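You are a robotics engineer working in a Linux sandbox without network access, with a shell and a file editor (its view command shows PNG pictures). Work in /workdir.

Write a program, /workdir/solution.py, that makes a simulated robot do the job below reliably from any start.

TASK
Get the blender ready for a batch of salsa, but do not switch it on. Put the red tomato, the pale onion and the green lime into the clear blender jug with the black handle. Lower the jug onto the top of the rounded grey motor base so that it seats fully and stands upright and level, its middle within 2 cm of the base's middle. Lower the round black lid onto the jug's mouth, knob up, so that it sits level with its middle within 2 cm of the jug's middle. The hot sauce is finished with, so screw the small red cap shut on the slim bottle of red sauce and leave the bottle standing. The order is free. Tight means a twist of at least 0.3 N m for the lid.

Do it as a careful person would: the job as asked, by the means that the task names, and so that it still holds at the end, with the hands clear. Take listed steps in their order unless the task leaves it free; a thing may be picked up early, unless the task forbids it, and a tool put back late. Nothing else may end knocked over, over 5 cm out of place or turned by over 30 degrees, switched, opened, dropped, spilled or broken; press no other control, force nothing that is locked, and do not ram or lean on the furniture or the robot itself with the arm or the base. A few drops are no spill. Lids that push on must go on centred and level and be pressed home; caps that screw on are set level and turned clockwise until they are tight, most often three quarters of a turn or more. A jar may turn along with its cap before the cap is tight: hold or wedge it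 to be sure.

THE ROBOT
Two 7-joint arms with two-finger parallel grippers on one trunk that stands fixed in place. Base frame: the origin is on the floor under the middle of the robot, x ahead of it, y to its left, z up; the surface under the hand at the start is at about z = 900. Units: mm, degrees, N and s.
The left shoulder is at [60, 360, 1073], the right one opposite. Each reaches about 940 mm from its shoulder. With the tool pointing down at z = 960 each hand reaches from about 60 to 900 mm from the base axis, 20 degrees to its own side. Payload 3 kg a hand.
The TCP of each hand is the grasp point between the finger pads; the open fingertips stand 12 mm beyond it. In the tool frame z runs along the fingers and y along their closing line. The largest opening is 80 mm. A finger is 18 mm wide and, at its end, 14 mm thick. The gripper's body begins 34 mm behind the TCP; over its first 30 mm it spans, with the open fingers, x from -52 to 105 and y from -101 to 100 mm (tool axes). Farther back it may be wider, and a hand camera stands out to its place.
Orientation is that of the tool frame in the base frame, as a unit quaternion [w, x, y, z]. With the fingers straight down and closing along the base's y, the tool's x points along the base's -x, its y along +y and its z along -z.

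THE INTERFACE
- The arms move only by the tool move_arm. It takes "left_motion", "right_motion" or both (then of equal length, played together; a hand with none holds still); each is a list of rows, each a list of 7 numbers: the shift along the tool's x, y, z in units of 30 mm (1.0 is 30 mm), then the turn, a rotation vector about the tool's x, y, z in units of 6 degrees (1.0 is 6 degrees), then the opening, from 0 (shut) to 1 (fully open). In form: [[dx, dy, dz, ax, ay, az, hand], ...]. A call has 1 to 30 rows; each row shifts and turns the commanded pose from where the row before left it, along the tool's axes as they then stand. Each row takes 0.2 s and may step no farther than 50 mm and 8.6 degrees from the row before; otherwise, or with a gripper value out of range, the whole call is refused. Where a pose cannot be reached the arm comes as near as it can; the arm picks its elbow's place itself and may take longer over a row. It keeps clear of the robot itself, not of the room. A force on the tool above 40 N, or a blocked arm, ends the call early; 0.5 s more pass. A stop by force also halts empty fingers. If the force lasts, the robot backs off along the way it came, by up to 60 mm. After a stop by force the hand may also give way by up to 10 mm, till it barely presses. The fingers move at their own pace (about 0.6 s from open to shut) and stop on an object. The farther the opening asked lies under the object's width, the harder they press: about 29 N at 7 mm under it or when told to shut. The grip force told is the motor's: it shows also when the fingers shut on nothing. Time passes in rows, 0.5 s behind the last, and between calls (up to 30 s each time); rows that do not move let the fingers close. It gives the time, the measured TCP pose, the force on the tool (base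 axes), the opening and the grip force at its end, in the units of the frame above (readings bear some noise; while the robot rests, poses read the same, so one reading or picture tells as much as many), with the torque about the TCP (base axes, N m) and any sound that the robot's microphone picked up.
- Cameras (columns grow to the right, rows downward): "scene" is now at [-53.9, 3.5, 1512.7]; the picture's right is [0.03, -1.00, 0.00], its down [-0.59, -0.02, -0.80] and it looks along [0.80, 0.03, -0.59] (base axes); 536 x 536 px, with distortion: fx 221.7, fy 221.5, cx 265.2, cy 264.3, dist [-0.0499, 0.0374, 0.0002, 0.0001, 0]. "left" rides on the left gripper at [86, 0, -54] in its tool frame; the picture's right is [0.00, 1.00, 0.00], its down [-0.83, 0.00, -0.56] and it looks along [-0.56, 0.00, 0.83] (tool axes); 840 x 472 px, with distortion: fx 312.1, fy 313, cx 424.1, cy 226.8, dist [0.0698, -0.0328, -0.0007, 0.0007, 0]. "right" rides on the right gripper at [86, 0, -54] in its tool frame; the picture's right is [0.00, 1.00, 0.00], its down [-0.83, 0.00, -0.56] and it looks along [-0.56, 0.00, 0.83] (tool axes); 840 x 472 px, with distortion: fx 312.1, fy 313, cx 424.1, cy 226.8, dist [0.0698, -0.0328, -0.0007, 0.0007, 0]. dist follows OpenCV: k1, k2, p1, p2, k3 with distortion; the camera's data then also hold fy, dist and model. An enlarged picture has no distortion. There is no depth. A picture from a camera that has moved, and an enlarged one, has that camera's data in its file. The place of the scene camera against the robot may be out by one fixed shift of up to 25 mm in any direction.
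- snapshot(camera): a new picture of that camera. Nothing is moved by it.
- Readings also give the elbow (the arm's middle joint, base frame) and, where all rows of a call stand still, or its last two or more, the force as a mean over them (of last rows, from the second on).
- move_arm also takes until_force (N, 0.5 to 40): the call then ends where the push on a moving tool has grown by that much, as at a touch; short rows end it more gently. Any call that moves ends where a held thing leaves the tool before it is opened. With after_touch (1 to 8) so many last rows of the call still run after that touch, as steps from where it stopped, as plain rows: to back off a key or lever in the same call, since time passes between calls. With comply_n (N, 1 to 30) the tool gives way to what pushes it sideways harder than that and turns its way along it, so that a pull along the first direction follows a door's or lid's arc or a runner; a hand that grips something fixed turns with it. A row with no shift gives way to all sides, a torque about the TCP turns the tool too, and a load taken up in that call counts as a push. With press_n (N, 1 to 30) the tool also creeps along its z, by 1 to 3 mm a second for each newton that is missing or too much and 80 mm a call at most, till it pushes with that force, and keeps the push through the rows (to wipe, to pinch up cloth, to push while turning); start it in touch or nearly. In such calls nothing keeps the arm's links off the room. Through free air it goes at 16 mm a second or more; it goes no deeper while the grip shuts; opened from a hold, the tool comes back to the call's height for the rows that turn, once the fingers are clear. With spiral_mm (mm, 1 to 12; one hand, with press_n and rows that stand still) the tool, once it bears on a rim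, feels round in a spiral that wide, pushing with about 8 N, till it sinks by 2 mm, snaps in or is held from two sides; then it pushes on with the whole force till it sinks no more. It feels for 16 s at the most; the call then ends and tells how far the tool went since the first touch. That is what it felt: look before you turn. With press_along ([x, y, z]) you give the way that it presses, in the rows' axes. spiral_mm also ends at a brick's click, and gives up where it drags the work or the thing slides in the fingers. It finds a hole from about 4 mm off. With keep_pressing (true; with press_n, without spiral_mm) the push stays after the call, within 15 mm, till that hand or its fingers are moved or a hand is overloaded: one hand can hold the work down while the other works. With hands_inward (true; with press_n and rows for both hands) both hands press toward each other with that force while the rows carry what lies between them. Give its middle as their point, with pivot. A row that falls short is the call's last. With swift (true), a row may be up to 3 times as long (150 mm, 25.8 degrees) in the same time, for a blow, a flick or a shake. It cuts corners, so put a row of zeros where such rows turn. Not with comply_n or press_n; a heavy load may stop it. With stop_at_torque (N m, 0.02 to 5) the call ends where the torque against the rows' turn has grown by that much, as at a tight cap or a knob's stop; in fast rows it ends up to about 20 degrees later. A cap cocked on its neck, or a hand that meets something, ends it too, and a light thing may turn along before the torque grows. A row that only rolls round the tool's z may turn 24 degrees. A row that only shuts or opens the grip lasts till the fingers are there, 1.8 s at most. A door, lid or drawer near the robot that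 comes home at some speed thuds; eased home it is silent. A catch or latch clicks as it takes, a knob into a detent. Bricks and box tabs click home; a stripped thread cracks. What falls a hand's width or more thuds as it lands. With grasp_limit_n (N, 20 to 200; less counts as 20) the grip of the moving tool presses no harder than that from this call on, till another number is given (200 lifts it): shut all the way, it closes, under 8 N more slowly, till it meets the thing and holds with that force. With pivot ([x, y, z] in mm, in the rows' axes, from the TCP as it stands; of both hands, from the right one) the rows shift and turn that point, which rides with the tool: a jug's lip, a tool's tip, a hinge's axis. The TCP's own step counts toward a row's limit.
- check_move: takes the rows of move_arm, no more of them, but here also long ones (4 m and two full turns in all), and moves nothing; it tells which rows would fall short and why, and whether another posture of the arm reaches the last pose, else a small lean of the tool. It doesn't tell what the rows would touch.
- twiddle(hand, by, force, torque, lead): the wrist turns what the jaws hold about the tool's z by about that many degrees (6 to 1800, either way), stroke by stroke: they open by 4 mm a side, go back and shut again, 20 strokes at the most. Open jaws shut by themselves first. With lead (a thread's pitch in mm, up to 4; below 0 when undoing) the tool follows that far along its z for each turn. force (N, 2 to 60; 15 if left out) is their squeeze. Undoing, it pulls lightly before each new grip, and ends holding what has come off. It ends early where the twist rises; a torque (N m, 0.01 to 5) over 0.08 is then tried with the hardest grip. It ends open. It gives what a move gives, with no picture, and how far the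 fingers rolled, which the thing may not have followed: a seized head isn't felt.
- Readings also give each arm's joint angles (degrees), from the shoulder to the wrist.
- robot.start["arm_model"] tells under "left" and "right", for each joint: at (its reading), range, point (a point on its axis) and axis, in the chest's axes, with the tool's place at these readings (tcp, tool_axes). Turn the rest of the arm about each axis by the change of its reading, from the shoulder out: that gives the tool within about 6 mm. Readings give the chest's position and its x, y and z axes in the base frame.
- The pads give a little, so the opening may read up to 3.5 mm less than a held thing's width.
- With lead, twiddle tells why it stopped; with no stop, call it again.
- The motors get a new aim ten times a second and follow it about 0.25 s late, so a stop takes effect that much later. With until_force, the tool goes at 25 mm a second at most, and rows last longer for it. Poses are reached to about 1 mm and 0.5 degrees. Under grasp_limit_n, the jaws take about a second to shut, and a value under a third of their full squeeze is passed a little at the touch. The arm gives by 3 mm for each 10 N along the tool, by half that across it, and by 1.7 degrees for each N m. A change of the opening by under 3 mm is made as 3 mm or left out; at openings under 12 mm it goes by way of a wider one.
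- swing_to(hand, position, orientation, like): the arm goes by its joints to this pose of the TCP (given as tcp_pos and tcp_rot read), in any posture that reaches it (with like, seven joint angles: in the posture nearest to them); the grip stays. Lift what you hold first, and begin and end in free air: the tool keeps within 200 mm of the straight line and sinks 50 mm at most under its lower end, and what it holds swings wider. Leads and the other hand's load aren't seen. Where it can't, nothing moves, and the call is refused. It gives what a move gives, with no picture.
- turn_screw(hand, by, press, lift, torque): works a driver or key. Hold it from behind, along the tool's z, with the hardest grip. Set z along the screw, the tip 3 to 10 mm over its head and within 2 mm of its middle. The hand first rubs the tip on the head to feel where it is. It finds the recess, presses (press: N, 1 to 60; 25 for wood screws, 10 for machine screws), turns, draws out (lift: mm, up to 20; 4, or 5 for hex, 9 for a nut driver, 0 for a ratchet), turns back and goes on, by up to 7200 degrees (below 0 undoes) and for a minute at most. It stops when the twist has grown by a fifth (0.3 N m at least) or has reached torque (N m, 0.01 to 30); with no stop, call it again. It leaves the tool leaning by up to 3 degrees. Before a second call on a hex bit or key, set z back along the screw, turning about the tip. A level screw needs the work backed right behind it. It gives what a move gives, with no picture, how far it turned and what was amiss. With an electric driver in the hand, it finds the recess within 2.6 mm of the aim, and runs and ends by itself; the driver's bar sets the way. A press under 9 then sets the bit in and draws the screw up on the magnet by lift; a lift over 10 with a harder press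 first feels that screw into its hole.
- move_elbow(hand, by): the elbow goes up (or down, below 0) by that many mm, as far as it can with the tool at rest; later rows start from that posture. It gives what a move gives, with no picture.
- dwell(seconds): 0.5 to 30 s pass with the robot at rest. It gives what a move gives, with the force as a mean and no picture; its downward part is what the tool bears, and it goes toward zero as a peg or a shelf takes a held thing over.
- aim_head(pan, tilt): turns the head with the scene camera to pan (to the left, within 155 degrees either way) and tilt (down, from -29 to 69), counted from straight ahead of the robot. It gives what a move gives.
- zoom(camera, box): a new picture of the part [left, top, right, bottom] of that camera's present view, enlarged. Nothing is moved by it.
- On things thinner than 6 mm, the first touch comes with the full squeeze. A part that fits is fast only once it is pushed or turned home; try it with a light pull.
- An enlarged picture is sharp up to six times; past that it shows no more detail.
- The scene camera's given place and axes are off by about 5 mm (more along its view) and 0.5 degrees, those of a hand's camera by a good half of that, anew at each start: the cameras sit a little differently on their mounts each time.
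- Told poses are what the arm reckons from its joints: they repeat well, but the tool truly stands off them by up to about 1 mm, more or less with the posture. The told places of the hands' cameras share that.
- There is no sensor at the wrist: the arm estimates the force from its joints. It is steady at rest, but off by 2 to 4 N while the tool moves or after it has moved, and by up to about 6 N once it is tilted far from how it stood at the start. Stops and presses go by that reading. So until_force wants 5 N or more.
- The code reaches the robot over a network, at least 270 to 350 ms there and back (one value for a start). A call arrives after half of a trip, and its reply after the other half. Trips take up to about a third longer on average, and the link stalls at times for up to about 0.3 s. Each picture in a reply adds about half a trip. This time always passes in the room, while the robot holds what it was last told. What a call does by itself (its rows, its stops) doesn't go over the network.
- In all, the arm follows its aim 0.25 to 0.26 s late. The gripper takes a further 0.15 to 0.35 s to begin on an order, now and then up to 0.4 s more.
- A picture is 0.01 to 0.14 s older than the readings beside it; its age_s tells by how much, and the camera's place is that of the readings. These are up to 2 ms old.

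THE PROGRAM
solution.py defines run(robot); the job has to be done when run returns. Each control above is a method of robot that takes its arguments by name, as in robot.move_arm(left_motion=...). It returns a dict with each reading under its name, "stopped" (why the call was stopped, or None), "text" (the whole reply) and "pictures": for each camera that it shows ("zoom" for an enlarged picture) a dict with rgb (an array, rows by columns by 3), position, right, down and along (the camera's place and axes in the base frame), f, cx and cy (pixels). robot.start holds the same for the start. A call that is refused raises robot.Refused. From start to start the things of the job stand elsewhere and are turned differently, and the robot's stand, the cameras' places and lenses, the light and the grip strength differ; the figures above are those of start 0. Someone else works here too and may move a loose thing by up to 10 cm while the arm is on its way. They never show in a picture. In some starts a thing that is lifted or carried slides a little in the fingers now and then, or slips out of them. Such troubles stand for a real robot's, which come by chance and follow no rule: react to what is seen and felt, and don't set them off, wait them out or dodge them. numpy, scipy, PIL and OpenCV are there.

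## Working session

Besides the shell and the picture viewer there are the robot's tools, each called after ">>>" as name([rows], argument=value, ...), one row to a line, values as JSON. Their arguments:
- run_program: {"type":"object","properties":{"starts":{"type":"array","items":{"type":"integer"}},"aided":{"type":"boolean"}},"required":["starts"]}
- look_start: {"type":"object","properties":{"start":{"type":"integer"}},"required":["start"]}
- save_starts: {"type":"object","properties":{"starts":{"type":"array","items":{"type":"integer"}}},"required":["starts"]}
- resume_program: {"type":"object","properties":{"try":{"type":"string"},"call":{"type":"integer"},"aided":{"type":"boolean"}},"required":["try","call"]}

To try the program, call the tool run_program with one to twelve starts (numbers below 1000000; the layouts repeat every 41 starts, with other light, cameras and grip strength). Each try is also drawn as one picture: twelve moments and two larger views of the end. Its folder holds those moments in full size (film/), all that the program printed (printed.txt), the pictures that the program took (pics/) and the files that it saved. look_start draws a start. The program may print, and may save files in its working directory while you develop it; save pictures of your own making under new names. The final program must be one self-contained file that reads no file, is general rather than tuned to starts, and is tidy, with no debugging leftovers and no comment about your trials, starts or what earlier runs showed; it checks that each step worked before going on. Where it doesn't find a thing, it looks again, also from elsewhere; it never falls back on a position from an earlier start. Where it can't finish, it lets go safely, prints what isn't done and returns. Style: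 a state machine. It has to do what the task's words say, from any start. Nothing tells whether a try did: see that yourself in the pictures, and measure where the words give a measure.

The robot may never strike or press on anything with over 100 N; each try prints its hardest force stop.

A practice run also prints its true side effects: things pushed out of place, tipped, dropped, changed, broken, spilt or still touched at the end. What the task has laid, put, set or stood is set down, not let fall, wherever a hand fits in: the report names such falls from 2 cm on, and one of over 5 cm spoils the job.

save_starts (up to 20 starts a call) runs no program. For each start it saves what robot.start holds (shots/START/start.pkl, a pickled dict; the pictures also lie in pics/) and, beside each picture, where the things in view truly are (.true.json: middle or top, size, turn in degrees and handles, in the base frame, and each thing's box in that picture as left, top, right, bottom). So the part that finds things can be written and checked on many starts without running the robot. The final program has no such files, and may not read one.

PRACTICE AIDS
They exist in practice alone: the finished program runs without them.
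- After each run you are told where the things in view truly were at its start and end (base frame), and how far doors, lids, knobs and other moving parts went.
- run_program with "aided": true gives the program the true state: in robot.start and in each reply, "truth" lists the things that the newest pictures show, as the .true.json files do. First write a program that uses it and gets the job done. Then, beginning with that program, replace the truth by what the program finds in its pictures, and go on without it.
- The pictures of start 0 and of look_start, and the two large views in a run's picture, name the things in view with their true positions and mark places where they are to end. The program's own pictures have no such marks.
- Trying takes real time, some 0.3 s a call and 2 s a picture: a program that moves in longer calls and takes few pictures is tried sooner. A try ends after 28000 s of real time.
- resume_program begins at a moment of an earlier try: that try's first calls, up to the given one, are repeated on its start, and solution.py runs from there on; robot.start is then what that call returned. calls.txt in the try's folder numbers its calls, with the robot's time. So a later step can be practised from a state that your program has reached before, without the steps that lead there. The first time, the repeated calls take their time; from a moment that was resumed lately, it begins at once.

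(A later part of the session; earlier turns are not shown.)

```bash
cd /workdir; ls; ls src dev; wc -l src/*; cat src/a_head.py src/b_vision.py
```

```text
dev
pics
runs
shots
solution.py
src
start0
v
dev:
e1.py
e10.py
e2.py
e3.py
e4.py
e5.py
e6.py
e7.py
e8.py
e9.py
fing.py
kin0.py
lib0.py
mk.sh
mont.py
ptest.py
r2.py
rect.py
rooms.pkl
summ.py
summ2.py
tri.py
vlib.py
vtest0.py
vtest1.py
vtest2.py
vtest3.py

src:
a_head.py
b_vision.py
c_model.py
d_plan.py
   74 src/a_head.py
  216 src/b_vision.py
  167 src/c_model.py
  272 src/d_plan.py
  729 total
"""Gets a blender ready for salsa and shuts the hot sauce. Units: mm, degrees, N."""
import itertools

import cv2
import numpy as np
from scipy.sparse.csgraph import dijkstra
from scipy.spatial.transform import Rotation

HANDS = ("left", "right")
FRUITS = ("onion", "lime", "tomato")
COUNTER = 900.0
UP = np.array([0.0, 0.0, 1.0])


class Trouble(Exception):
    """A step did not go as meant; the state machine looks again and retries."""


# ---------------------------------------------------------------- geometry

def spin(axis, degrees):
    """Rotation matrices about one axis, for any array of angles."""
    x, y, z = axis
    k = np.array([[0, -z, y], [z, 0, -x], [-y, x, 0]], float)
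    t = np.radians(np.asarray(degrees, float))[..., None, None]
    return np.eye(3) + np.sin(t) * k + (1 - np.cos(t)) * (k @ k)


def tool_axes(yaw, pitch=0.0, roll=0.0):
    """Fingers down, tipped by pitch towards the heading yaw, then rolled about themselves.

    With roll 0 the hand camera is on the low side, with roll 180 on the high side."""
    return spin(UP, yaw) @ spin((0, -1, 0), pitch) @ np.diag([-1.0, 1, -1]) @ spin(UP, roll)


def heading(degrees):
    t = np.radians(np.asarray(degrees, float))
    return np.stack([np.cos(t), np.sin(t), 0 * t], -1)


def bearing(v):
    return np.degrees(np.arctan2(v[..., 1], v[..., 0]))


def wrap(degrees):
    return (degrees + 180) % 360 - 180


def norm(v):
    return np.linalg.norm(v, axis=-1)


def unit(v):
    return v / (norm(v)[..., None] + 1e-9)


def flat(v):
    return np.asarray(v, float) * (1, 1, 0)


def apply(rot, v):
    return (rot @ np.asarray(v, float)[..., None])[..., 0]


def rotvec(rot):
    return Rotation.from_matrix(rot).as_rotvec()


def grid(*axes):
    return np.stack(np.meshgrid(*axes, indexing="ij"), -1).reshape(-1, len(axes)).astype(float)


def span(reach, step):
    return np.arange(-round(reach / step), round(reach / step) + 1) * step


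# ---------------------------------------------------------------- vision

class View:
    """A picture, its camera, and colour maps on which outlines are scored."""

    def __init__(self, picture, shift=(0, 0, 0), cast=None):
        self.axes = np.array([picture["right"], picture["down"], picture["along"]], float)
        self.origin = np.array(picture["position"], float) + np.array(shift, float) @ self.axes
        self.f = np.array([picture["f"], picture.get("fy", picture["f"])], float)
        self.centre = np.array([picture["cx"], picture["cy"]], float)
        self.dist = picture.get("dist")
        self.log = np.log(picture["rgb"].astype(np.float32) + 12)
        self.size = np.array(self.log.shape[1::-1])
        self.cast = self._colour_cast() if cast is None else cast
        self._maps = {}

    def _colour_cast(self):
        pixels = self.log[::4, ::4].reshape(-1, 3)
        chroma = pixels - pixels.mean(1, keepdims=True)
        return np.median(chroma[np.argsort(norm(chroma))[:len(chroma) // 2]], 0)

    def project(self, points):
        """Pixels of points; those behind the camera or far aside land off the picture."""
        local = (np.asarray(points) - self.origin) @ self.axes.T
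        depth = np.maximum(local[..., 2], 1e-3)
        x, y = np.clip(local[..., 0] / depth, -1.7, 1.7), np.clip(local[..., 1] / depth, -1.7, 1.7)
        if self.dist is not None:
            k1, k2, p1, p2, _ = self.dist
            r2 = np.minimum(x * x + y * y, 2.9)
            k = 1 + k1 * r2 + k2 * r2 * r2
            x, y = (x * k + 2 * p1 * x * y + p2 * (r2 + 2 * x * x),
                    y * k + p1 * (r2 + 2 * y * y) + 2 * p2 * x * y)
        return np.stack([x, y], -1) * self.f + self.centre

    def shows(self, points, margin=2):
        pixels = self.project(points)
        return ((pixels > margin) & (pixels < self.size - 1 - margin)).all(-1)

    def pixel_size(self, point):
        return max((np.asarray(point) - self.origin) @ self.axes[2], 30) / self.f[0]

    def map(self, colour, blur):
        """How much of a colour each pixel has, scaled so that a good edge is a step of one."""
        key = colour, round(np.log(max(blur, 0.7)) * 3)
        if key not in self._maps:
            r, g, b = cv2.split((self.log - self.cast).astype(np.float32))
            red, yellow, light = r - g, (r + g) / 2 - b, (r + g + b) / 3
            if colour == "red":
                image = np.clip(red - 0.5 * np.maximum(g - b - 0.1, 0), 0, 1.1) / 0.35
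            elif colour == "green":
                image = np.clip(g - b - 2 * np.maximum(red, 0), 0, 1.2) / 0.4
            elif colour == "pale":
                image = np.maximum(yellow - 2 * np.maximum(yellow - 0.55, 0)
                                   - 2 * np.maximum(red - 0.25, 0) - 2 * np.maximum(-red, 0), -0.05) / 0.13
            else:
                image = {"dark": -light / 0.25, "light": light / 0.25, "dim": -light / 0.06}[colour]
            self._maps[key] = cv2.GaussianBlur(image, (0, 0), np.exp(key[1] / 3))
        return self._maps[key]

    def sample(self, image, points):
        """The image at an N x M array of points; NaN where they are off the picture."""
        pixels = self.project(points).astype(np.float32)
        return cv2.remap(image, pixels[..., 0], pixels[..., 1], cv2.INTER_LINEAR,
                         borderMode=cv2.BORDER_CONSTANT, borderValue=float("nan"))

    def contrast(self, colour, points, outward, shifts, width):
        """For each shift of an outline: how well its inside stands out (-1 to 1), and the share in view."""
        size = self.pixel_size(points.mean(0) + shifts.mean(0))
        width = max(width, 1.3 * size)
        image = self.map(colour, 0.45 * width / size)
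        moved = points + shifts[:, None]
        step = self.sample(image, moved - width * outward) - self.sample(image, moved + width * outward)
        return np.nan_to_num(np.tanh(step)).mean(1), np.isfinite(step).mean(1)

    def outline(self, hull, count):
        """Evenly spaced points on the silhouette of a convex cloud, and their outward directions."""
        look = unit(hull.mean(0) - self.origin)
        across = unit(np.cross(look, (0.01, 0.02, 1)))
        plane = np.array([across, np.cross(look, across)])
        rays = hull - self.origin
        image = (rays @ plane.T) / np.maximum(rays @ look, 1)[:, None]
        ring = cv2.convexHull((image * 1000).astype(np.float32), returnPoints=False).ravel()
        ring = np.append(ring, ring[0])
        length = np.append(0, np.cumsum(norm(np.diff(image[ring], axis=0))))
        at = np.linspace(0, length[-1], count, endpoint=False)
        points = np.stack([np.interp(at, length, column) for column in hull[ring].T], -1)
        outward = unit(np.cross(np.roll(points, -1, 0) - np.roll(points, 1, 0), points - self.origin))
        return points, outward * np.sign((outward * (points - points.mean(0))).sum())


def turned(*rings):
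    """Points on a body of revolution, from (radius, height) pairs."""
    circle = heading(np.arange(0, 360, 7.5))
    return np.vstack([circle * r + UP * h for r, h in rings])


def egg(a, b, c, height, boxy=1.0):
    t = np.radians(np.linspace(-85, 85, 15))
    rings = zip(np.cos(t) ** boxy, np.sign(t) * np.abs(np.sin(t)) ** boxy)
    return turned(*rings) * (a, b, c) + UP * height


def rod(a, b, radius):
    ball = egg(radius, radius, radius, 0)[::5]
    return np.vstack([ball + a, ball + b])


# Each thing as convex parts about its foot, x along its yaw: (colour, weight, points).
SHAPES = {
    "tomato": [("red", 1, egg(32.5, 32.5, 24.5, 25, 0.85))],
    "onion": [("pale", 1, egg(36.5, 36.5, 32, 32))],
    "lime": [("green", 1, egg(28.5, 24, 23, 23))],
    "lid": [("dark", 1, turned((63, 0), (72, 12), (72, 18), (25, 38)))],
    "jug": [("dark", 0.65, turned((51, 0), (51, 25))),
            ("dark", 0.35, rod((108, 0, 95), (108, 0, 170), 8.5))],
    "base": [("dark", 1, turned((15, 150)))],
    "bottle": [("red", 0.5, turned((21, 4), (21, 90))), ("red", 0.5, turned((13.6, 163), (13.6, 167.5)))],
    "cap": [("red", 1, turned((14, 0), (14, 16.5), (12.5, 18)))],
}


def match(views, parts, place, yaw, shifts, width, count=40):
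    """Score of a shape at place + each shift, as a mean over the views that show it."""
    total, weight = np.zeros(len(shifts)), np.zeros(len(shifts))
    for view in views:
        for colour, share, cloud in parts:
            hull = place + cloud @ spin(UP, yaw).T
            if view.shows(hull.mean(0) + shifts[::max(1, len(shifts) // 9)], -60).any():
                score, seen = view.contrast(colour, *view.outline(hull, count), shifts, width)
                total += share * score
                weight += share * seen
    return total / np.maximum(weight, max(0.7, 0.6 * len(views)))


def refine(views, name, place, yaw, reach, parts=None):
    """Best place and yaw of a thing within reach of a guess, and the score there."""
    parts = parts or SHAPES[name]
    step, score, first = max(reach / 6, 1.5), 0.0, True
    while reach > 0.6:
        if name in ("jug", "lime"):
            half = (180 if name == "jug" else 90) if first else 8
            yaws = yaw + span(half, 6 if first else 2)
            scores = [match(views, parts, place, y, np.zeros((1, 3)), max(step, 3))[0] for y in yaws]
            yaw = yaws[np.argmax(scores)]
        shifts = grid(span(reach, step), span(reach, step), [0])
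        scores = match(views, parts, place, yaw, shifts, np.clip(step, 1.2, 5), 64)
        place, score = place + shifts[scores.argmax()], scores.max()
        reach, step, first = min(1.5 * step, 0.6 * reach), step / 3, False
    return place, wrap(yaw), score


def search(views, name, tiles, allowed, yaw=0.0):
    """Best match of a thing over square tiles of 80 mm, among the allowed places."""
    shifts = grid(span(40, 5), span(40, 5), [0])
    yaws = yaw + np.arange(0, 360, 30) if name == "jug" else [yaw]
    found = []
    for tile in tiles:
        scores = np.where(allowed(tile + shifts), match(views, SHAPES[name][:1], tile, yaw, shifts, 5, 24), -1)
        found.append((scores.max(), tile + shifts[scores.argmax()]))
    found.sort(key=lambda item: -item[0])
    fits = [refine(views, name, place, yaws[0], 9) for score, place in found[:6] if score > 0]
    return max(fits, key=lambda fit: fit[2], default=(None, yaw, 0.0))


def camera_shift(view, tcp, axes, opening):
    """How far a hand camera truly sits from its told place, from the edges of the finger pads."""
    points, outward = [], []
    for side, t in itertools.product((-1, 1), np.linspace(0.1, 0.85, 10)):
        y = side * (opening / 2 + 9.25)
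        points += [(9.2, y, -4.4 + 15 * t), (9.2 - 17 * t, y, -4.4)]
        outward += [(0, side, 0)] * 2
    points, outward = tcp + np.array(points) @ axes.T, np.array(outward) @ axes.T
    best = np.zeros(3)
    for reach, step, width in (9, 1, 1.0), (1.5, 0.3, 0.6), (0.4, 0.1, 0.5):
        shifts = best + grid(*[span(reach, step)] * 3) * (1, 1, 2)
        moved = points - (shifts @ view.axes)[:, None]
        image = view.map("light", 1.8 * width)
        steps = view.sample(image, moved + width * outward) - view.sample(image, moved - width * outward)
        scores = np.nan_to_num(np.tanh(steps / 4)).mean(1)
        best = shifts[scores.argmax()]
    return best, scores.max()


# Edges of the furniture in the room's frame: two ends, and the way to the darker side. The frame's origin
# is under the front right corner of the work counter, x towards the wall and y to the left.
ROOM_EDGES = (((0, 10, 900), (0, 590, 900), (-1, 0, 0)), ((0, -84, 900), (0, -400, 900), (-1, 0, 0)),
              ((10, 0, 900), (550, 0, 900), (0, -1, 0)), ((10, -74, 900), (550, -74, 900), (0, 1, 0)),
              ((115, 606, 1186), (400, 606, 1186), (0, -1, 0)), ((108, 620, 1186), (108, 900, 1186), (-1, 0, 0)))


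def find_room(views):
    """The room frame's origin and yaw, and the score, from the straight edges of the furniture."""
    plan = grid(np.arange(100, 1100, 3), np.arange(-800, 800, 3), [COUNTER]).reshape(334, -1, 3)
    votes = np.zeros(90)
    for view in views:
        gx, gy = np.gradient(cv2.GaussianBlur(view.sample(view.map("light", 1), plan), (0, 0), 1.5))
        good = np.isfinite(gx + gy)
        angles = np.round(np.degrees(np.arctan2(gy[good], gx[good]))).astype(int) % 90
        votes += np.bincount(angles, np.clip(np.hypot(gx, gy)[good] - 0.05, 0, 0.3), 90)
    square = np.argmax(votes + np.roll(votes, 1) + np.roll(votes, -1))
    points = np.vstack([np.linspace(a, b, 14) for a, b, _ in ROOM_EDGES])
    darker = np.repeat([edge[2] for edge in ROOM_EDGES], 14, 0)

    def fit(yaw, shifts, width):
        rot = spin(UP, yaw).T
        scores = sum(v.contrast("light", points @ rot, darker @ rot, shifts, width)[0] for v in views)
        return scores.max() / len(views), yaw, shifts[scores.argmax()]

    wide = grid(np.arange(50, 750, 10), np.arange(-700, 700, 10), [0])
    best = max((fit(yaw, wide, 10) for yaw in (square - 90, square)), key=lambda item: item[0])
    for reach, step, turn in (15, 3, 0.6), (4, 1, 0.2):
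        shifts = best[2] + grid(span(reach, step), span(reach, step), [0])
        best = max((fit(best[1] + d, shifts, 4) for d in span(5 * turn, turn)), key=lambda item: item[0])
    return best[2], best[1], best[0]
```

```bash
cd /workdir; cat src/c_model.py src/d_plan.py; cat dev/ptest.py
```

```text
# ---------------------------------------------------------------- the arms and the room

def hand_balls(opening):
    """Balls (x, y, z, radius) in the tool frame that fill the gripper, its camera and the flange."""
    balls = [(-41, 0, -57, 14), (-41, 0, -71, 14), (91, 0, -66, 27), (60, 0, -82, 14),
             (0, 0, -128, 46), (0, 0, -160, 46)]
    for side in (-1, 1):
        balls += [(0, side * (opening / 2 + y), z, r) for y, z, r in ((7, 3.5, 9), (12, -11, 10), (14, -26, 11))]
        balls += [(0, side * 70, -126, 30)]
    balls += [(x, y, -44, 10) for x in (-10, 10) for y in np.linspace(-92, 92, 12)]
    balls += [(0, y, z, r) for z, r in ((-62, 24), (-88, 27)) for y in np.linspace(r - 102, 102 - r, 6)]
    return np.array(balls, float)


class Arm:
    """Kinematics of one arm, for many postures at once."""

    def __init__(self, start, hand):
        model, chest = start["arm_model"][hand], np.array(start["chest axes"], float)
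        self.rest = np.array(model["at"], float)
        self.low, self.high = np.array(model["range"], float).T
        self.point = start["chest position"] + np.array(model["point"]) @ chest
        self.axis = unit(np.array(model["axis"]) @ chest)
        self.tcp = start["chest position"] + np.array(model["tcp"]) @ chest
        self.tool = Rotation.from_matrix((np.array(model["tool_axes"]) @ chest).T).as_matrix()
        self.shoulder = self.point[0]
        p, a, flange = self.point, self.axis, self.tcp - 207 * self.tool[:, 2]
        balls = [(2, p[0] + t * (p[2] - p[0]), 72) for t in (0.3, 0.65, 1)]
        balls += [(3, p[3] + s * a[3], 70) for s in (-40, 40)]
        balls += [(4, p[4] + s * a[4], 66) for s in (310, 230, 160)]
        balls += [(4, p[4] + s * a[4] + t * a[5], r) for s, r in ((85, 56), (0, 60)) for t in (-68, 0, 68)]
        balls += [(5, flange, 54), (5, flange - 42 * self.tool[:, 2], 50), (5, (flange + p[4]) / 2, 58)]
        self.link, self.ball, self.radius = (np.array(column) for column in zip(*balls))

    def frames(self, q):
        rot, shift = np.eye(3), np.zeros(3)
        rots, shifts = [], []
        for j in range(7):
            turn = spin(self.axis[j], q[:, j] - self.rest[j])
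            shift = shift + apply(rot, self.point[j] - turn @ self.point[j])
            rot = rot @ turn
            rots.append(rot)
            shifts.append(shift)
        return np.stack(rots, 1), np.stack(shifts, 1)

    def pose(self, q):
        rot, shift = self.frames(q)
        return rot[:, 6] @ self.tcp + shift[:, 6], rot[:, 6] @ self.tool

    def link_balls(self, q):
        rot, shift = self.frames(q)
        return apply(rot[:, self.link], self.ball) + shift[:, self.link]

    def follow(self, q, place, axes, rounds, free_roll=False):
        """Least joint motion towards the poses; gives the postures and how far they miss."""
        for _ in range(rounds):
            rot, shift = self.frames(q)
            tcp, axis = rot[:, 6] @ self.tcp + shift[:, 6], apply(rot, self.axis)
            lever = tcp[:, None] - apply(rot, self.point) - shift
            jac = np.concatenate([np.cross(axis, lever) / 300, axis], 2)
            miss = np.hstack([(place - tcp) / 300, rotvec(axes @ (rot[:, 6] @ self.tool).swapaxes(1, 2))])
            step = (jac @ np.linalg.solve(jac.swapaxes(1, 2) @ jac + 3e-4 * np.eye(6), miss[..., None]))[..., 0]
            q = q + np.degrees(step) * np.minimum(1, 0.5 / (np.abs(step).max(1, keepdims=True) + 1e-9))
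            if free_roll:
                middle = (self.low[6] + self.high[6]) / 2
                q[:, 6] = middle + wrap(q[:, 6] - middle)
            q = np.clip(q, self.low, self.high)
        return q, 300 * norm(miss)

    def postures(self, place, axes, rng):
        """One posture for each pose, found from a random elbow-up one."""
        q = rng.normal((0, 20, 0, 90, 0, 70, 0), (0, 15, 30, 15, 45, 20, 0), (len(place), 7))
        q[:, 0] = -bearing(place - self.shoulder) - 0.8 * q[:, 2]
        roll = rotvec(self.pose(q)[1].swapaxes(1, 2) @ axes)[:, 2]
        q[:, 6] += np.degrees(roll) * np.sign(self.axis[6] @ self.tool[:, 2])
        return self.follow(q, place, axes, 22, free_roll=True)

    def slack(self, q):
        """Degrees left to the nearest joint limit, or to the stretched elbow."""
        return np.minimum(np.minimum(q - self.low, self.high - q).min(1), q[:, 3] - 27)


# Furniture as boxes in the room's frame: microwave, its dial, its handle, wall, wall cupboard, its handles, oven.
BOXES = np.array([((72, 602, 0), (465, 1102, 1192)), ((56, 625, 0), (78, 700, 1090)),
                  ((22, 722, 0), (78, 772, 1180)), ((645, -2000, 0), (900, 2000, 2500)),
                  ((372, 140, 1492), (900, 1060, 2500)), ((350, 500, 1540), (400, 630, 2500)),
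                  ((0, -1500, 0), (900, -640, 1285))], np.float32)

# Each thing as upright rings about its foot: (offset along its yaw, inner and outer radius, bottom, top).
RINGS = {
    "tomato": [(0, 0, 33, 0, 54)], "lime": [(0, 0, 28, 0, 46)], "onion": [(0, 0, 37, 0, 58), (0, 0, 15, 0, 78)],
    "lid": [(0, 0, 74, 0, 24), (0, 0, 26, 0, 39)], "cap": [(0, 0, 14, 0, 18)],
    "bottle": [(0, 0, 24, 0, 115), (0, 0, 15, 0, 188)],
    "base": [(0, 0, 85, 0, 115), (0, 0, 73, 0, 150), (0, 0, 104, 65, 105)],
    "jug": [(0, 0, 63, 0, 110), (0, 64, 68.5, 60, 205)],
    "handle": [(106, 0, 11, 80, 188), (85, 0, 11, 168, 188), (85, 0, 11, 65, 100)],
}


def circle_of_balls(count, offset, height, radius):
    return [(*(offset * heading(a))[:2], height, radius) for a in np.arange(count) * 360 / count]


# Each thing as balls about its foot, for when it is carried.
LOADS = {
    "tomato": [(0, 0, 27, 33)], "lime": [(0, 0, 25, 28)], "onion": [(0, 0, 35, 38)], "cap": [(0, 0, 12, 14)],
    "lid": circle_of_balls(16, 63, 11, 11) + circle_of_balls(6, 30, 14, 14),
    "bottle": circle_of_balls(5, 14, 10, 10) + [(0, 0, h, 25) for h in (35, 65, 95, 125)],
    "jug": circle_of_balls(10, 40, 12, 12) + circle_of_balls(8, 38, 52, 25)
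           + [(0, 0, h, 68) for h in (100, 135, 170)] + [(106, 0, h, 13) for h in (90, 115, 140, 175)],
}


class World:
    """Where the room and the things are believed to be."""

    def __init__(self):
        self.origin, self.turn = np.zeros(3), 0.0
        self.place, self.yaw = {}, {}

    def to_room(self, points):
        return (points - self.origin) @ spin(UP, self.turn)

    def from_room(self, points):
        return points @ spin(UP, -self.turn) + self.origin

    def on_counter(self, points, margin=0):
        x, y = np.moveaxis(self.to_room(points)[..., :2], -1, 0)
        beside = (y < 606 - margin) | (x < 76 - margin)
        return (x > margin) & (x < 680 - margin) & (y > margin) & (y < 800) & beside

    def rings(self, skip=()):
        """The things as rings (x, y, inner and outer radius, bottom, top), and the post of the head."""
        rings = [(-54, 0, 0, 90, 0, 1600)]
        for name, parts in RINGS.items():
            owner = "jug" if name == "handle" else name
            if owner in self.place and name not in skip:
                foot, ahead = self.place[owner], heading(self.yaw[owner])
                rings += [(*(foot + d * ahead)[:2], r0, r1, foot[2] + h0, foot[2] + h1)
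                          for d, r0, r1, h0, h1 in parts]
        return rings

    def clearance(self, centres, radii, rings, others=None):
        """Least gap, for each row of balls, to the room, the rings and other balls; 60 counts as far."""
        points = centres.reshape(-1, 3).astype(np.float32)
        radius = np.broadcast_to(radii, centres.shape[:2]).ravel().astype(np.float32)
        gap = np.minimum(4 * (points[:, 2] - radius - COUNTER), 60)
        room = self.to_room(points).astype(np.float32).T
        x, y, z = np.ascontiguousarray(points.T)
        reach = radius + 60
        for low, high in BOXES:
            out = [np.maximum(np.maximum(low[i] - room[i], room[i] - high[i]), 0) for i in range(3)]
            gap = np.minimum(gap, np.sqrt(out[0] ** 2 + out[1] ** 2 + out[2] ** 2) - radius)
        for cx, cy, r0, r1, z0, z1 in rings:
            near = np.flatnonzero((z - reach < z1) & (np.abs(y - cy) < reach + r1))
            rho = np.hypot(x[near] - cx, y[near] - cy)
            out = np.hypot(np.maximum(np.maximum(r0 - rho, rho - r1), 0),
                           np.maximum(np.maximum(z0 - z[near], z[near] - z1), 0))
            gap[near] = np.minimum(gap[near], out - radius[near])
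        if others is not None:
            low, high = others[:, :3].min(0) - 130, others[:, :3].max(0) + 130
            near = np.flatnonzero(((points > low - radius[:, None]) & (points < high + radius[:, None])).all(1))
            for ball in others.astype(np.float32):
                gap[near] = np.minimum(gap[near], norm(points[near] - ball[:3]) - ball[3] - radius[near])
        return gap.reshape(centres.shape[:2]).min(1)


# ---------------------------------------------------------------- planning

JUG_HEIGHT, BASE_HEIGHT, LID_PLUG, NECK_HEIGHT = 205, 150, 12, 183
APPROACH, LIFT, HOVER = 90, 22, 24

# For each thing: opening on the way in, the leans of the tool that suit it, the best lean, the cost per degree off it.
GRIPS = {
    "tomato": (80, (-30, -15, 0, 15, 30, 45), 15, 0.1), "lime": (76, (-30, -15, 0, 15, 30, 45), 15, 0.1),
    "onion": (80, (-30, 0, 15, 30, 40, 50), 40, 0.6), "lid": (78, (-20, 0, 12, 25, 35, 43, 50), 12, 0.3),
    "cap": (52, (-25, -12, 0, 12, 25, 40), 0, 0.4), "bottle": (56, (-25, 0, 15, 30, 45, 60), 0, 0.15),
    "jug": (40, (-20, -10, 0, 10, 20, 30, 38, 45), 0, 0.8),
}


class Batch(dict):
    """Equally long arrays that describe candidate motions, one row each."""

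    __getattr__ = dict.__getitem__

    def take(self, index):
        return Batch({key: value[index] for key, value in self.items()})

    def best(self, count, rng=None):
        """The cheapest possible rows; with rng, a varied choice among the cheap ones."""
        cost = self.cost if rng is None else self.cost + rng.exponential(12, len(self.cost))
        order = np.argsort(cost)[:count]
        return self.take(order[np.isfinite(cost[order])])

    def times(self, count):
        return self.take(np.repeat(np.arange(len(self.cost)), count))


def penalty(value, least, enough, weight):
    return np.where(value < least, np.inf, weight * np.maximum(enough - value, 0))


def between(start, end, count):
    """Poses along the straight line and the shortest turn from one pose to another."""
    turn = rotvec(end[1] @ np.swapaxes(start[1], -1, -2))
    return [(start[0] + t * (end[0] - start[0]), Rotation.from_rotvec(t * turn).as_matrix() @ start[1])
            for t in np.arange(1, count + 1) / count]


def steps(start, end, shift, turn):
    angle = np.degrees(norm(rotvec(end[1] @ np.swapaxes(start[1], -1, -2))))
    return int(np.ceil(max(np.max(norm(end[0] - start[0])) / shift, np.max(angle) / turn, 1)))


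def grasps(name, yaw_of_thing):
    """Ways to take a thing: tool axes, the TCP's offset from the thing's foot, and a cost."""
    _, leans, best_lean, weight = GRIPS[name]
    yaw, lean, side = grid(np.arange(0, 360, 10), leans, (-1, 1) if name == "jug" else (0,)).T
    axes, tilt = tool_axes(yaw, lean, 180), np.radians(np.abs(lean))
    tip = 12 * np.cos(tilt) + 9 * np.sin(tilt)
    cost = weight * np.abs(lean - best_lean)
    short, height = 0 * yaw, 0 * yaw
    if name == "jug":
        height += JUG_HEIGHT - 27 + 0.33 * np.abs(lean)
        from_handle = np.abs(wrap(bearing(side[:, None] * axes[:, :, 1]) - yaw_of_thing))
        cost += penalty(from_handle, 35, 60, 0.3)
    elif name == "onion":
        height, short = height + 32, np.maximum(5, 46 * np.cos(tilt) - 32)
    elif name == "lime":
        height += 23
        cost += 0.5 * np.maximum(np.abs(wrap(2 * (yaw - yaw_of_thing))) / 2 - 15, 0)
    else:
        height += {"tomato": 27, "lid": 26.5 + tip, "cap": 3.5 + tip, "bottle": 169}[name]
        short += 2 * (name == "tomato")
    offset = height[:, None] * UP - short[:, None] * axes[:, :, 2] + 66.5 * side[:, None] * axes[:, :, 1]
    return Batch(axes=axes, offset=offset, lean=lean, cost=cost)


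def load_in_tool(name, yaw_of_thing, axes, offset):
    """The balls of a held thing, in the tool frame of each grasp."""
    balls = np.array(LOADS[name], float)
    centres = (balls[:, :3] @ spin(UP, yaw_of_thing).T - offset[:, None]) @ axes
    return np.concatenate([centres, np.broadcast_to(balls[:, 3:], centres.shape[:2] + (1,))], -1)


def held(name):
    return (name, "handle") if name == "jug" else (name,)


class Planner:
    """Tries many candidate motions of one arm on the model and keeps the best."""

    def __init__(self, world, arm, other_arm, other_posture, rng):
        self.world, self.arm, self.rng = world, arm, rng
        q = other_posture[None]
        place, axes = other_arm.pose(q)
        gripper = np.array([(0, y, z, 45) for y in (-60, 0, 60) for z in (-25, -95)]
                           + [(91, 0, -66, 30), (0, 0, -150, 50)], float)
        gripper[:, :3] = place + gripper[:, :3] @ axes[0].T
        self.others = np.vstack([np.c_[other_arm.link_balls(q)[0], other_arm.radius], gripper]) + (0, 0, 0, 10)
        self.extra_rings = []

    def tool_gap(self, place, axes, opening, skip=(), load=None):
        balls = np.broadcast_to(hand_balls(opening), (len(place),) + hand_balls(opening).shape)
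        if load is not None:
            balls = np.concatenate([balls, load], 1)
        centres = place[:, None] + balls[..., :3] @ axes.swapaxes(1, 2)
        return self.world.clearance(centres, balls[..., 3], self.world.rings(skip), self.others)

    def arm_gap(self, q, skip=()):
        rings = self.world.rings(skip) + self.extra_rings
        return self.world.clearance(self.arm.link_balls(q), self.arm.radius, rings, self.others)

    def posture_cost(self, q, miss, skip=()):
        return (penalty(-miss, -3, -3, 0) + penalty(self.arm.slack(q), 4, 18, 1.5)
                + penalty(self.arm_gap(q, skip), 0, 30, 0.8))

    def with_postures(self, batch, place, axes, tries, skip=()):
        """The batch with several postures for the pose of each row."""
        batch = batch.times(tries)
        if len(batch.cost):
            q, miss = self.arm.postures(np.repeat(place, tries, 0), np.repeat(axes, tries, 0), self.rng)
            odd = 0.08 * np.abs(q[:, 2]) + 0.04 * np.abs(q[:, 4])
            batch.update(q=q, cost=batch.cost + self.posture_cost(q, miss, skip) + odd)
        return batch

    def trace(self, q, poses, opening, skip=(), load=None):
        """Follows straight moves through the poses; gives the last postures and the worst cost on the way."""
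        q, worst = q.copy(), np.zeros(len(q))
        for start, end in zip(poses, poses[1:]):
            for place, axes in between(start, end, steps(start, end, 35, 12)):
                live = np.flatnonzero(np.isfinite(worst))
                if len(live):
                    q[live], miss = self.arm.follow(q[live], place[live], axes[live], 3)
                    gap = self.tool_gap(place[live], axes[live], opening, skip, None if load is None else load[live])
                    cost = self.posture_cost(q[live], miss, skip) + penalty(gap, 3, 22, 1.5)
                    worst[live] = np.maximum(worst[live], cost)
        return q, worst

    def approaches(self, batch, opening, skip, tries=3, count=400):
        """Of poses to arrive at along the tool's axis, those that can be done; q_before is where that begins."""
        batch = batch.take(norm(batch.place - 207 * batch.axes[:, :, 2] - self.arm.shoulder) < 800)
        if len(batch.cost):
            batch["cost"] = batch.cost + penalty(self.tool_gap(batch.place, batch.axes, opening, skip), 3, 15, 1)
            batch = batch.best(count)
        batch = self.with_postures(batch, batch.place, batch.axes, tries, skip).best(count, self.rng)
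        if len(batch.cost):
            before = batch.place - APPROACH * batch.axes[:, :, 2]
            q, cost = self.trace(batch.q, [(batch.place, batch.axes), (before, batch.axes)], opening, skip)
            batch.update(q_before=q, cost=batch.cost + cost)
        return batch.best(count)

    def carries(self, name, batch, goals, count=240):
        """Paths for a thing, from grasps (q, place, axes, offset, lean) to goals for its foot (foot, cost)."""
        opening, skip = GRIPS[name][0], held(name)
        batch = Batch(batch, load=load_in_tool(name, self.world.yaw[name], batch.axes, batch.offset))
        batch = batch.times(max(12, 1500 // len(batch.cost)))
        size = len(batch.cost)
        goal = goals.take(self.rng.integers(len(goals.cost), size=size))
        turn = bearing(goal.foot - self.arm.shoulder) - bearing(batch.place - self.arm.shoulder)
        turn = np.clip(turn * self.rng.random(size) + self.rng.normal(0, 40, size), -150, 150)
        twist = spin(UP, turn)
        end_axes, end = twist @ batch.axes, goal.foot + apply(twist, batch.offset)
        if name in FRUITS:
            end_axes = tool_axes(bearing(-np.cross(UP, end_axes[:, :, 1])), goal.lean, 180)
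            end = goal.foot + apply(end_axes @ batch.axes.swapaxes(1, 2), batch.offset - 27 * UP) + 27 * UP
        gap = self.tool_gap(end, end_axes, opening, skip)
        cost = batch.cost + goal.cost + 0.05 * np.abs(turn) + penalty(gap, 3, 10, 1.5)
        batch.update(end=end, end_axes=end_axes, foot=goal.foot, turn=turn, cost=cost)
        batch = batch.best(size)
        if len(batch.cost):
            q, miss = self.arm.follow(batch.q, batch.end + HOVER * UP, batch.end_axes, 14)
            batch["cost"] = batch.cost + self.posture_cost(q, miss, skip)
            batch = batch.best(count // 6, self.rng)
        if len(batch.cost):
            batch = self._route(batch.times(count // len(batch.cost)), name)
        return batch

    def _route(self, batch, name):
        opening, skip, size = GRIPS[name][0], held(name), len(batch.cost)
        lifted, hover = batch.place + LIFT * UP, batch.end + HOVER * UP
        rise = self.rng.choice([0, 0, 25, 50, 90, 150, 220], size)
        level = np.maximum(lifted[:, 2], hover[:, 2]) + rise
        corners = []
        for point in (lifted, hover):
            back = self.rng.choice([0, 0, 50, 110, 190], size)[:, None] * unit(flat(self.arm.shoulder - point))
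            corners.append(flat(point) + back + level[:, None] * UP)
        corners[1][:, 2] -= self.rng.choice([0, 1], size) * rise * (hover[:, 2] > lifted[:, 2] + 100)
        path = np.stack([lifted, *corners, hover], 1)
        poses = [(path[:, i], batch.axes if i < 2 else batch.end_axes) for i in range(4)]
        q, _ = self.arm.follow(batch.q, lifted, batch.axes, 3)
        q, carrying = self.trace(q, poses, opening, skip, batch.load)
        away = batch.end - 60 * batch.end_axes[:, :, 2]
        q_away, leaving = self.trace(q, [(p, batch.end_axes) for p in (hover, batch.end, away)], opening, skip)
        length = norm(np.diff(path, axis=1)).sum(1)
        batch.update(path=path, q_end=q, cost=batch.cost + carrying + 0.3 * leaving + 0.02 * length + 0.05 * rise)
        return batch.best(5)

    def transfer(self, name, goals, leans=None):
        """The best way to take a thing from where it is to one of the goals, or None."""
        batch = grasps(name, self.world.yaw[name])
        if leans is not None:
            batch = batch.take(np.isin(batch.lean, leans))
        batch["place"] = self.world.place[name] + batch.offset
        batch = self.approaches(batch, GRIPS[name][0], (name,))
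        if len(batch.cost):
            batch = self.carries(name, batch.best(125, self.rng), goals)
        return batch.take(0) if len(batch.cost) else None

    def holds(self, foot):
        """Ways to hold the standing bottle from the side, under a hand that turns above it."""
        yaw, lean = grid(bearing(foot - self.arm.shoulder) + span(100, 10), (60, 64)).T
        batch = Batch(axes=tool_axes(yaw, lean), place=foot + 87 * UP - 5 * heading(yaw), cost=0 * yaw)
        self.extra_rings = [(foot[0], foot[1], 0, 105, foot[2] + 218, foot[2] + 330)]
        batch = self.approaches(batch, 72, ("bottle", "cap"), tries=6)
        self.extra_rings = []
        return batch

    def free_path(self, q_from, q_to, q_rest):
        """Postures to pass through, in free air, from one posture to another; None if none is found."""
        nodes = [q_from[None], q_to[None], q_rest[None]]
        for q in (q_from, q_to):
            place, axes = self.arm.pose(q[None])
            rise, back = grid((0, 80, 180, 320), (0, 120, 260)).T
            place = place + rise[:, None] * UP + back[:, None] * unit(flat(self.arm.shoulder - place))
            nodes.append(self.arm.follow(np.tile(q, (len(place), 1)), place, axes, 12)[0][1:])
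        nodes = np.vstack(nodes)
        mixed = nodes[self.rng.integers(len(nodes), size=(2, 60))].mean(0) + self.rng.normal(0, 15, (60, 7))
        nodes = np.vstack([nodes, np.clip(mixed, self.arm.low + 5, self.arm.high - 5)])
        gaps = self.body_gap(nodes)
        keep = (gaps > 28) | (np.arange(len(nodes)) < 2)
        nodes, gaps = nodes[keep], gaps[keep]
        length = norm((nodes[:, None] - nodes) * (1, 1, 1, 1, 0.6, 0.6, 0.3)) + 15
        checked = set()
        for _ in range(300):
            previous = dijkstra(length, indices=1, return_predecessors=True)[1]
            if previous[0] < 0:
                break
            route = [0]
            while route[-1] != 1:
                route.append(previous[route[-1]])
            for a, b in zip(route, route[1:]):
                if (a, b) not in checked:
                    line = np.linspace(nodes[a], nodes[b], int(length[a, b] / 3))
                    from_ends = norm(self.arm.pose(line)[0][:, None] - self.arm.pose(line[[0, -1]])[0])
                    wanted = np.minimum((gaps[[a, b]] - 3 + 0.15 * from_ends).min(1), 25)
                    if (self.body_gap(line) < wanted).any():
                        length[a, b] = length[b, a] = 0
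                        break
                    checked.add((a, b))
            else:
                return nodes[route]
        return None

    def body_gap(self, q):
        return np.minimum(self.tool_gap(*self.arm.pose(q), 80), self.arm_gap(q))

    def viewpoint(self, target, eyes, q_now):
        """A posture and pose from which the hand camera, at one of the eyes, looks at the target; or None."""
        eye = np.repeat(eyes, 12, 0)
        along = unit(target - eye)
        right = unit(np.cross(along, heading(np.tile(np.arange(0, 360, 30), len(eyes)))))
        camera = np.stack([right, np.cross(along, right), along], 1)
        axes = camera.swapaxes(1, 2) @ CAMERA_AXES
        place = eye - axes @ CAMERA_PLACE
        cost = penalty(self.tool_gap(place, axes, 80), 25, 45, 1) + 25 * (1 + axes[:, 2, 2])
        batch = Batch(place=place, axes=axes, cost=cost).best(150)
        batch = self.with_postures(batch, batch.place, batch.axes, 2).best(300)
        if len(batch.cost):
            batch["cost"] = batch.cost + 0.1 * norm((batch.q - q_now) * (1, 1, 1, 1, 0.6, 0.6, 0.3))
            return batch.best(1).take(0)
        return None


CAMERA_PLACE = np.array([86.0, 0, -54])
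CAMERA_AXES = np.array([(0, 1, 0), (-0.8266, 0, -0.5628), (-0.5628, 0, 0.8266)])
exec(open('/workdir/dev/vlib.py').read())
for f in ('c_model','d_plan'): exec(compile(open(f'/workdir/src/{f}.py').read(),f,'exec'))
rooms=pickle.load(open('/workdir/dev/rooms.pkl','rb'))
def setup(s):
    d=pickle.load(open(f'/workdir/shots/{s}/start.pkl','rb')); T=truth(s); w=World(); w.origin,w.turn=rooms[s]
    if 'microwave time dial' in T: w.origin=flat(np.array(T['microwave time dial']['centre'])-(67,661,0)); w.turn=0
    for n in SHAPES:
        p=true_place(T,n); w.place[n]=p if p is not None else w.from_room(np.array([334,49,900.])); w.yaw[n]=T.get(NAMES[n],{}).get('yaw',0)
    arms={h:Arm(d,h) for h in HANDS}; rng=np.random.default_rng(0); rest={}
    for h,sg in zip(HANDS,(1,-1)):
        rest[h]=arms[h].follow(np.array([[0,-25,0,100,0,105,0.]]),np.array([[340,sg*430,1390.]]),tool_axes([0]),20)[0][0]
    P={h:Planner(w,arms[h],arms[o],rest[o],rng) for h,o in zip(HANDS,HANDS[::-1])}
    return d,w,P,rest
def show(n,P,goals,**k):
    out=n[:3]+':'
    for h in HANDS:
        p=P[h].transfer(n,goals,**k); out+=f' {h[0]}'+('--' if p is None else f'{p.cost:.0f}/{p.lean:.0f}')
    return out+' | '
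if __name__=='__main__':
  for s in map(int,sys.argv[1:]):
    d,w,P,rest=setup(s); t0=time.time(); out=f'{s:2d} '
    one=lambda p:Batch(foot=np.array([p]),cost=np.zeros(1))
    out+=show('cap',P,one(w.place['cap']),leans=(0,))
    top=w.place['base']+150*UP
    out+=show('jug',P,one(top))
    w.place['jug']=top
    lean,dz=grid((0,15,30,45,55),(-14,-6,2,10,18)).T
    for f in FRUITS:
        out+=show(f,P,Batch(foot=top+(205-27+dz)[:,None]*UP,lean=lean,cost=dz*.8+lean*.1)); del w.place[f]
    out+=show('lid',P,one(top+193*UP))
    print(out,round(time.time()-t0),flush=True)
```

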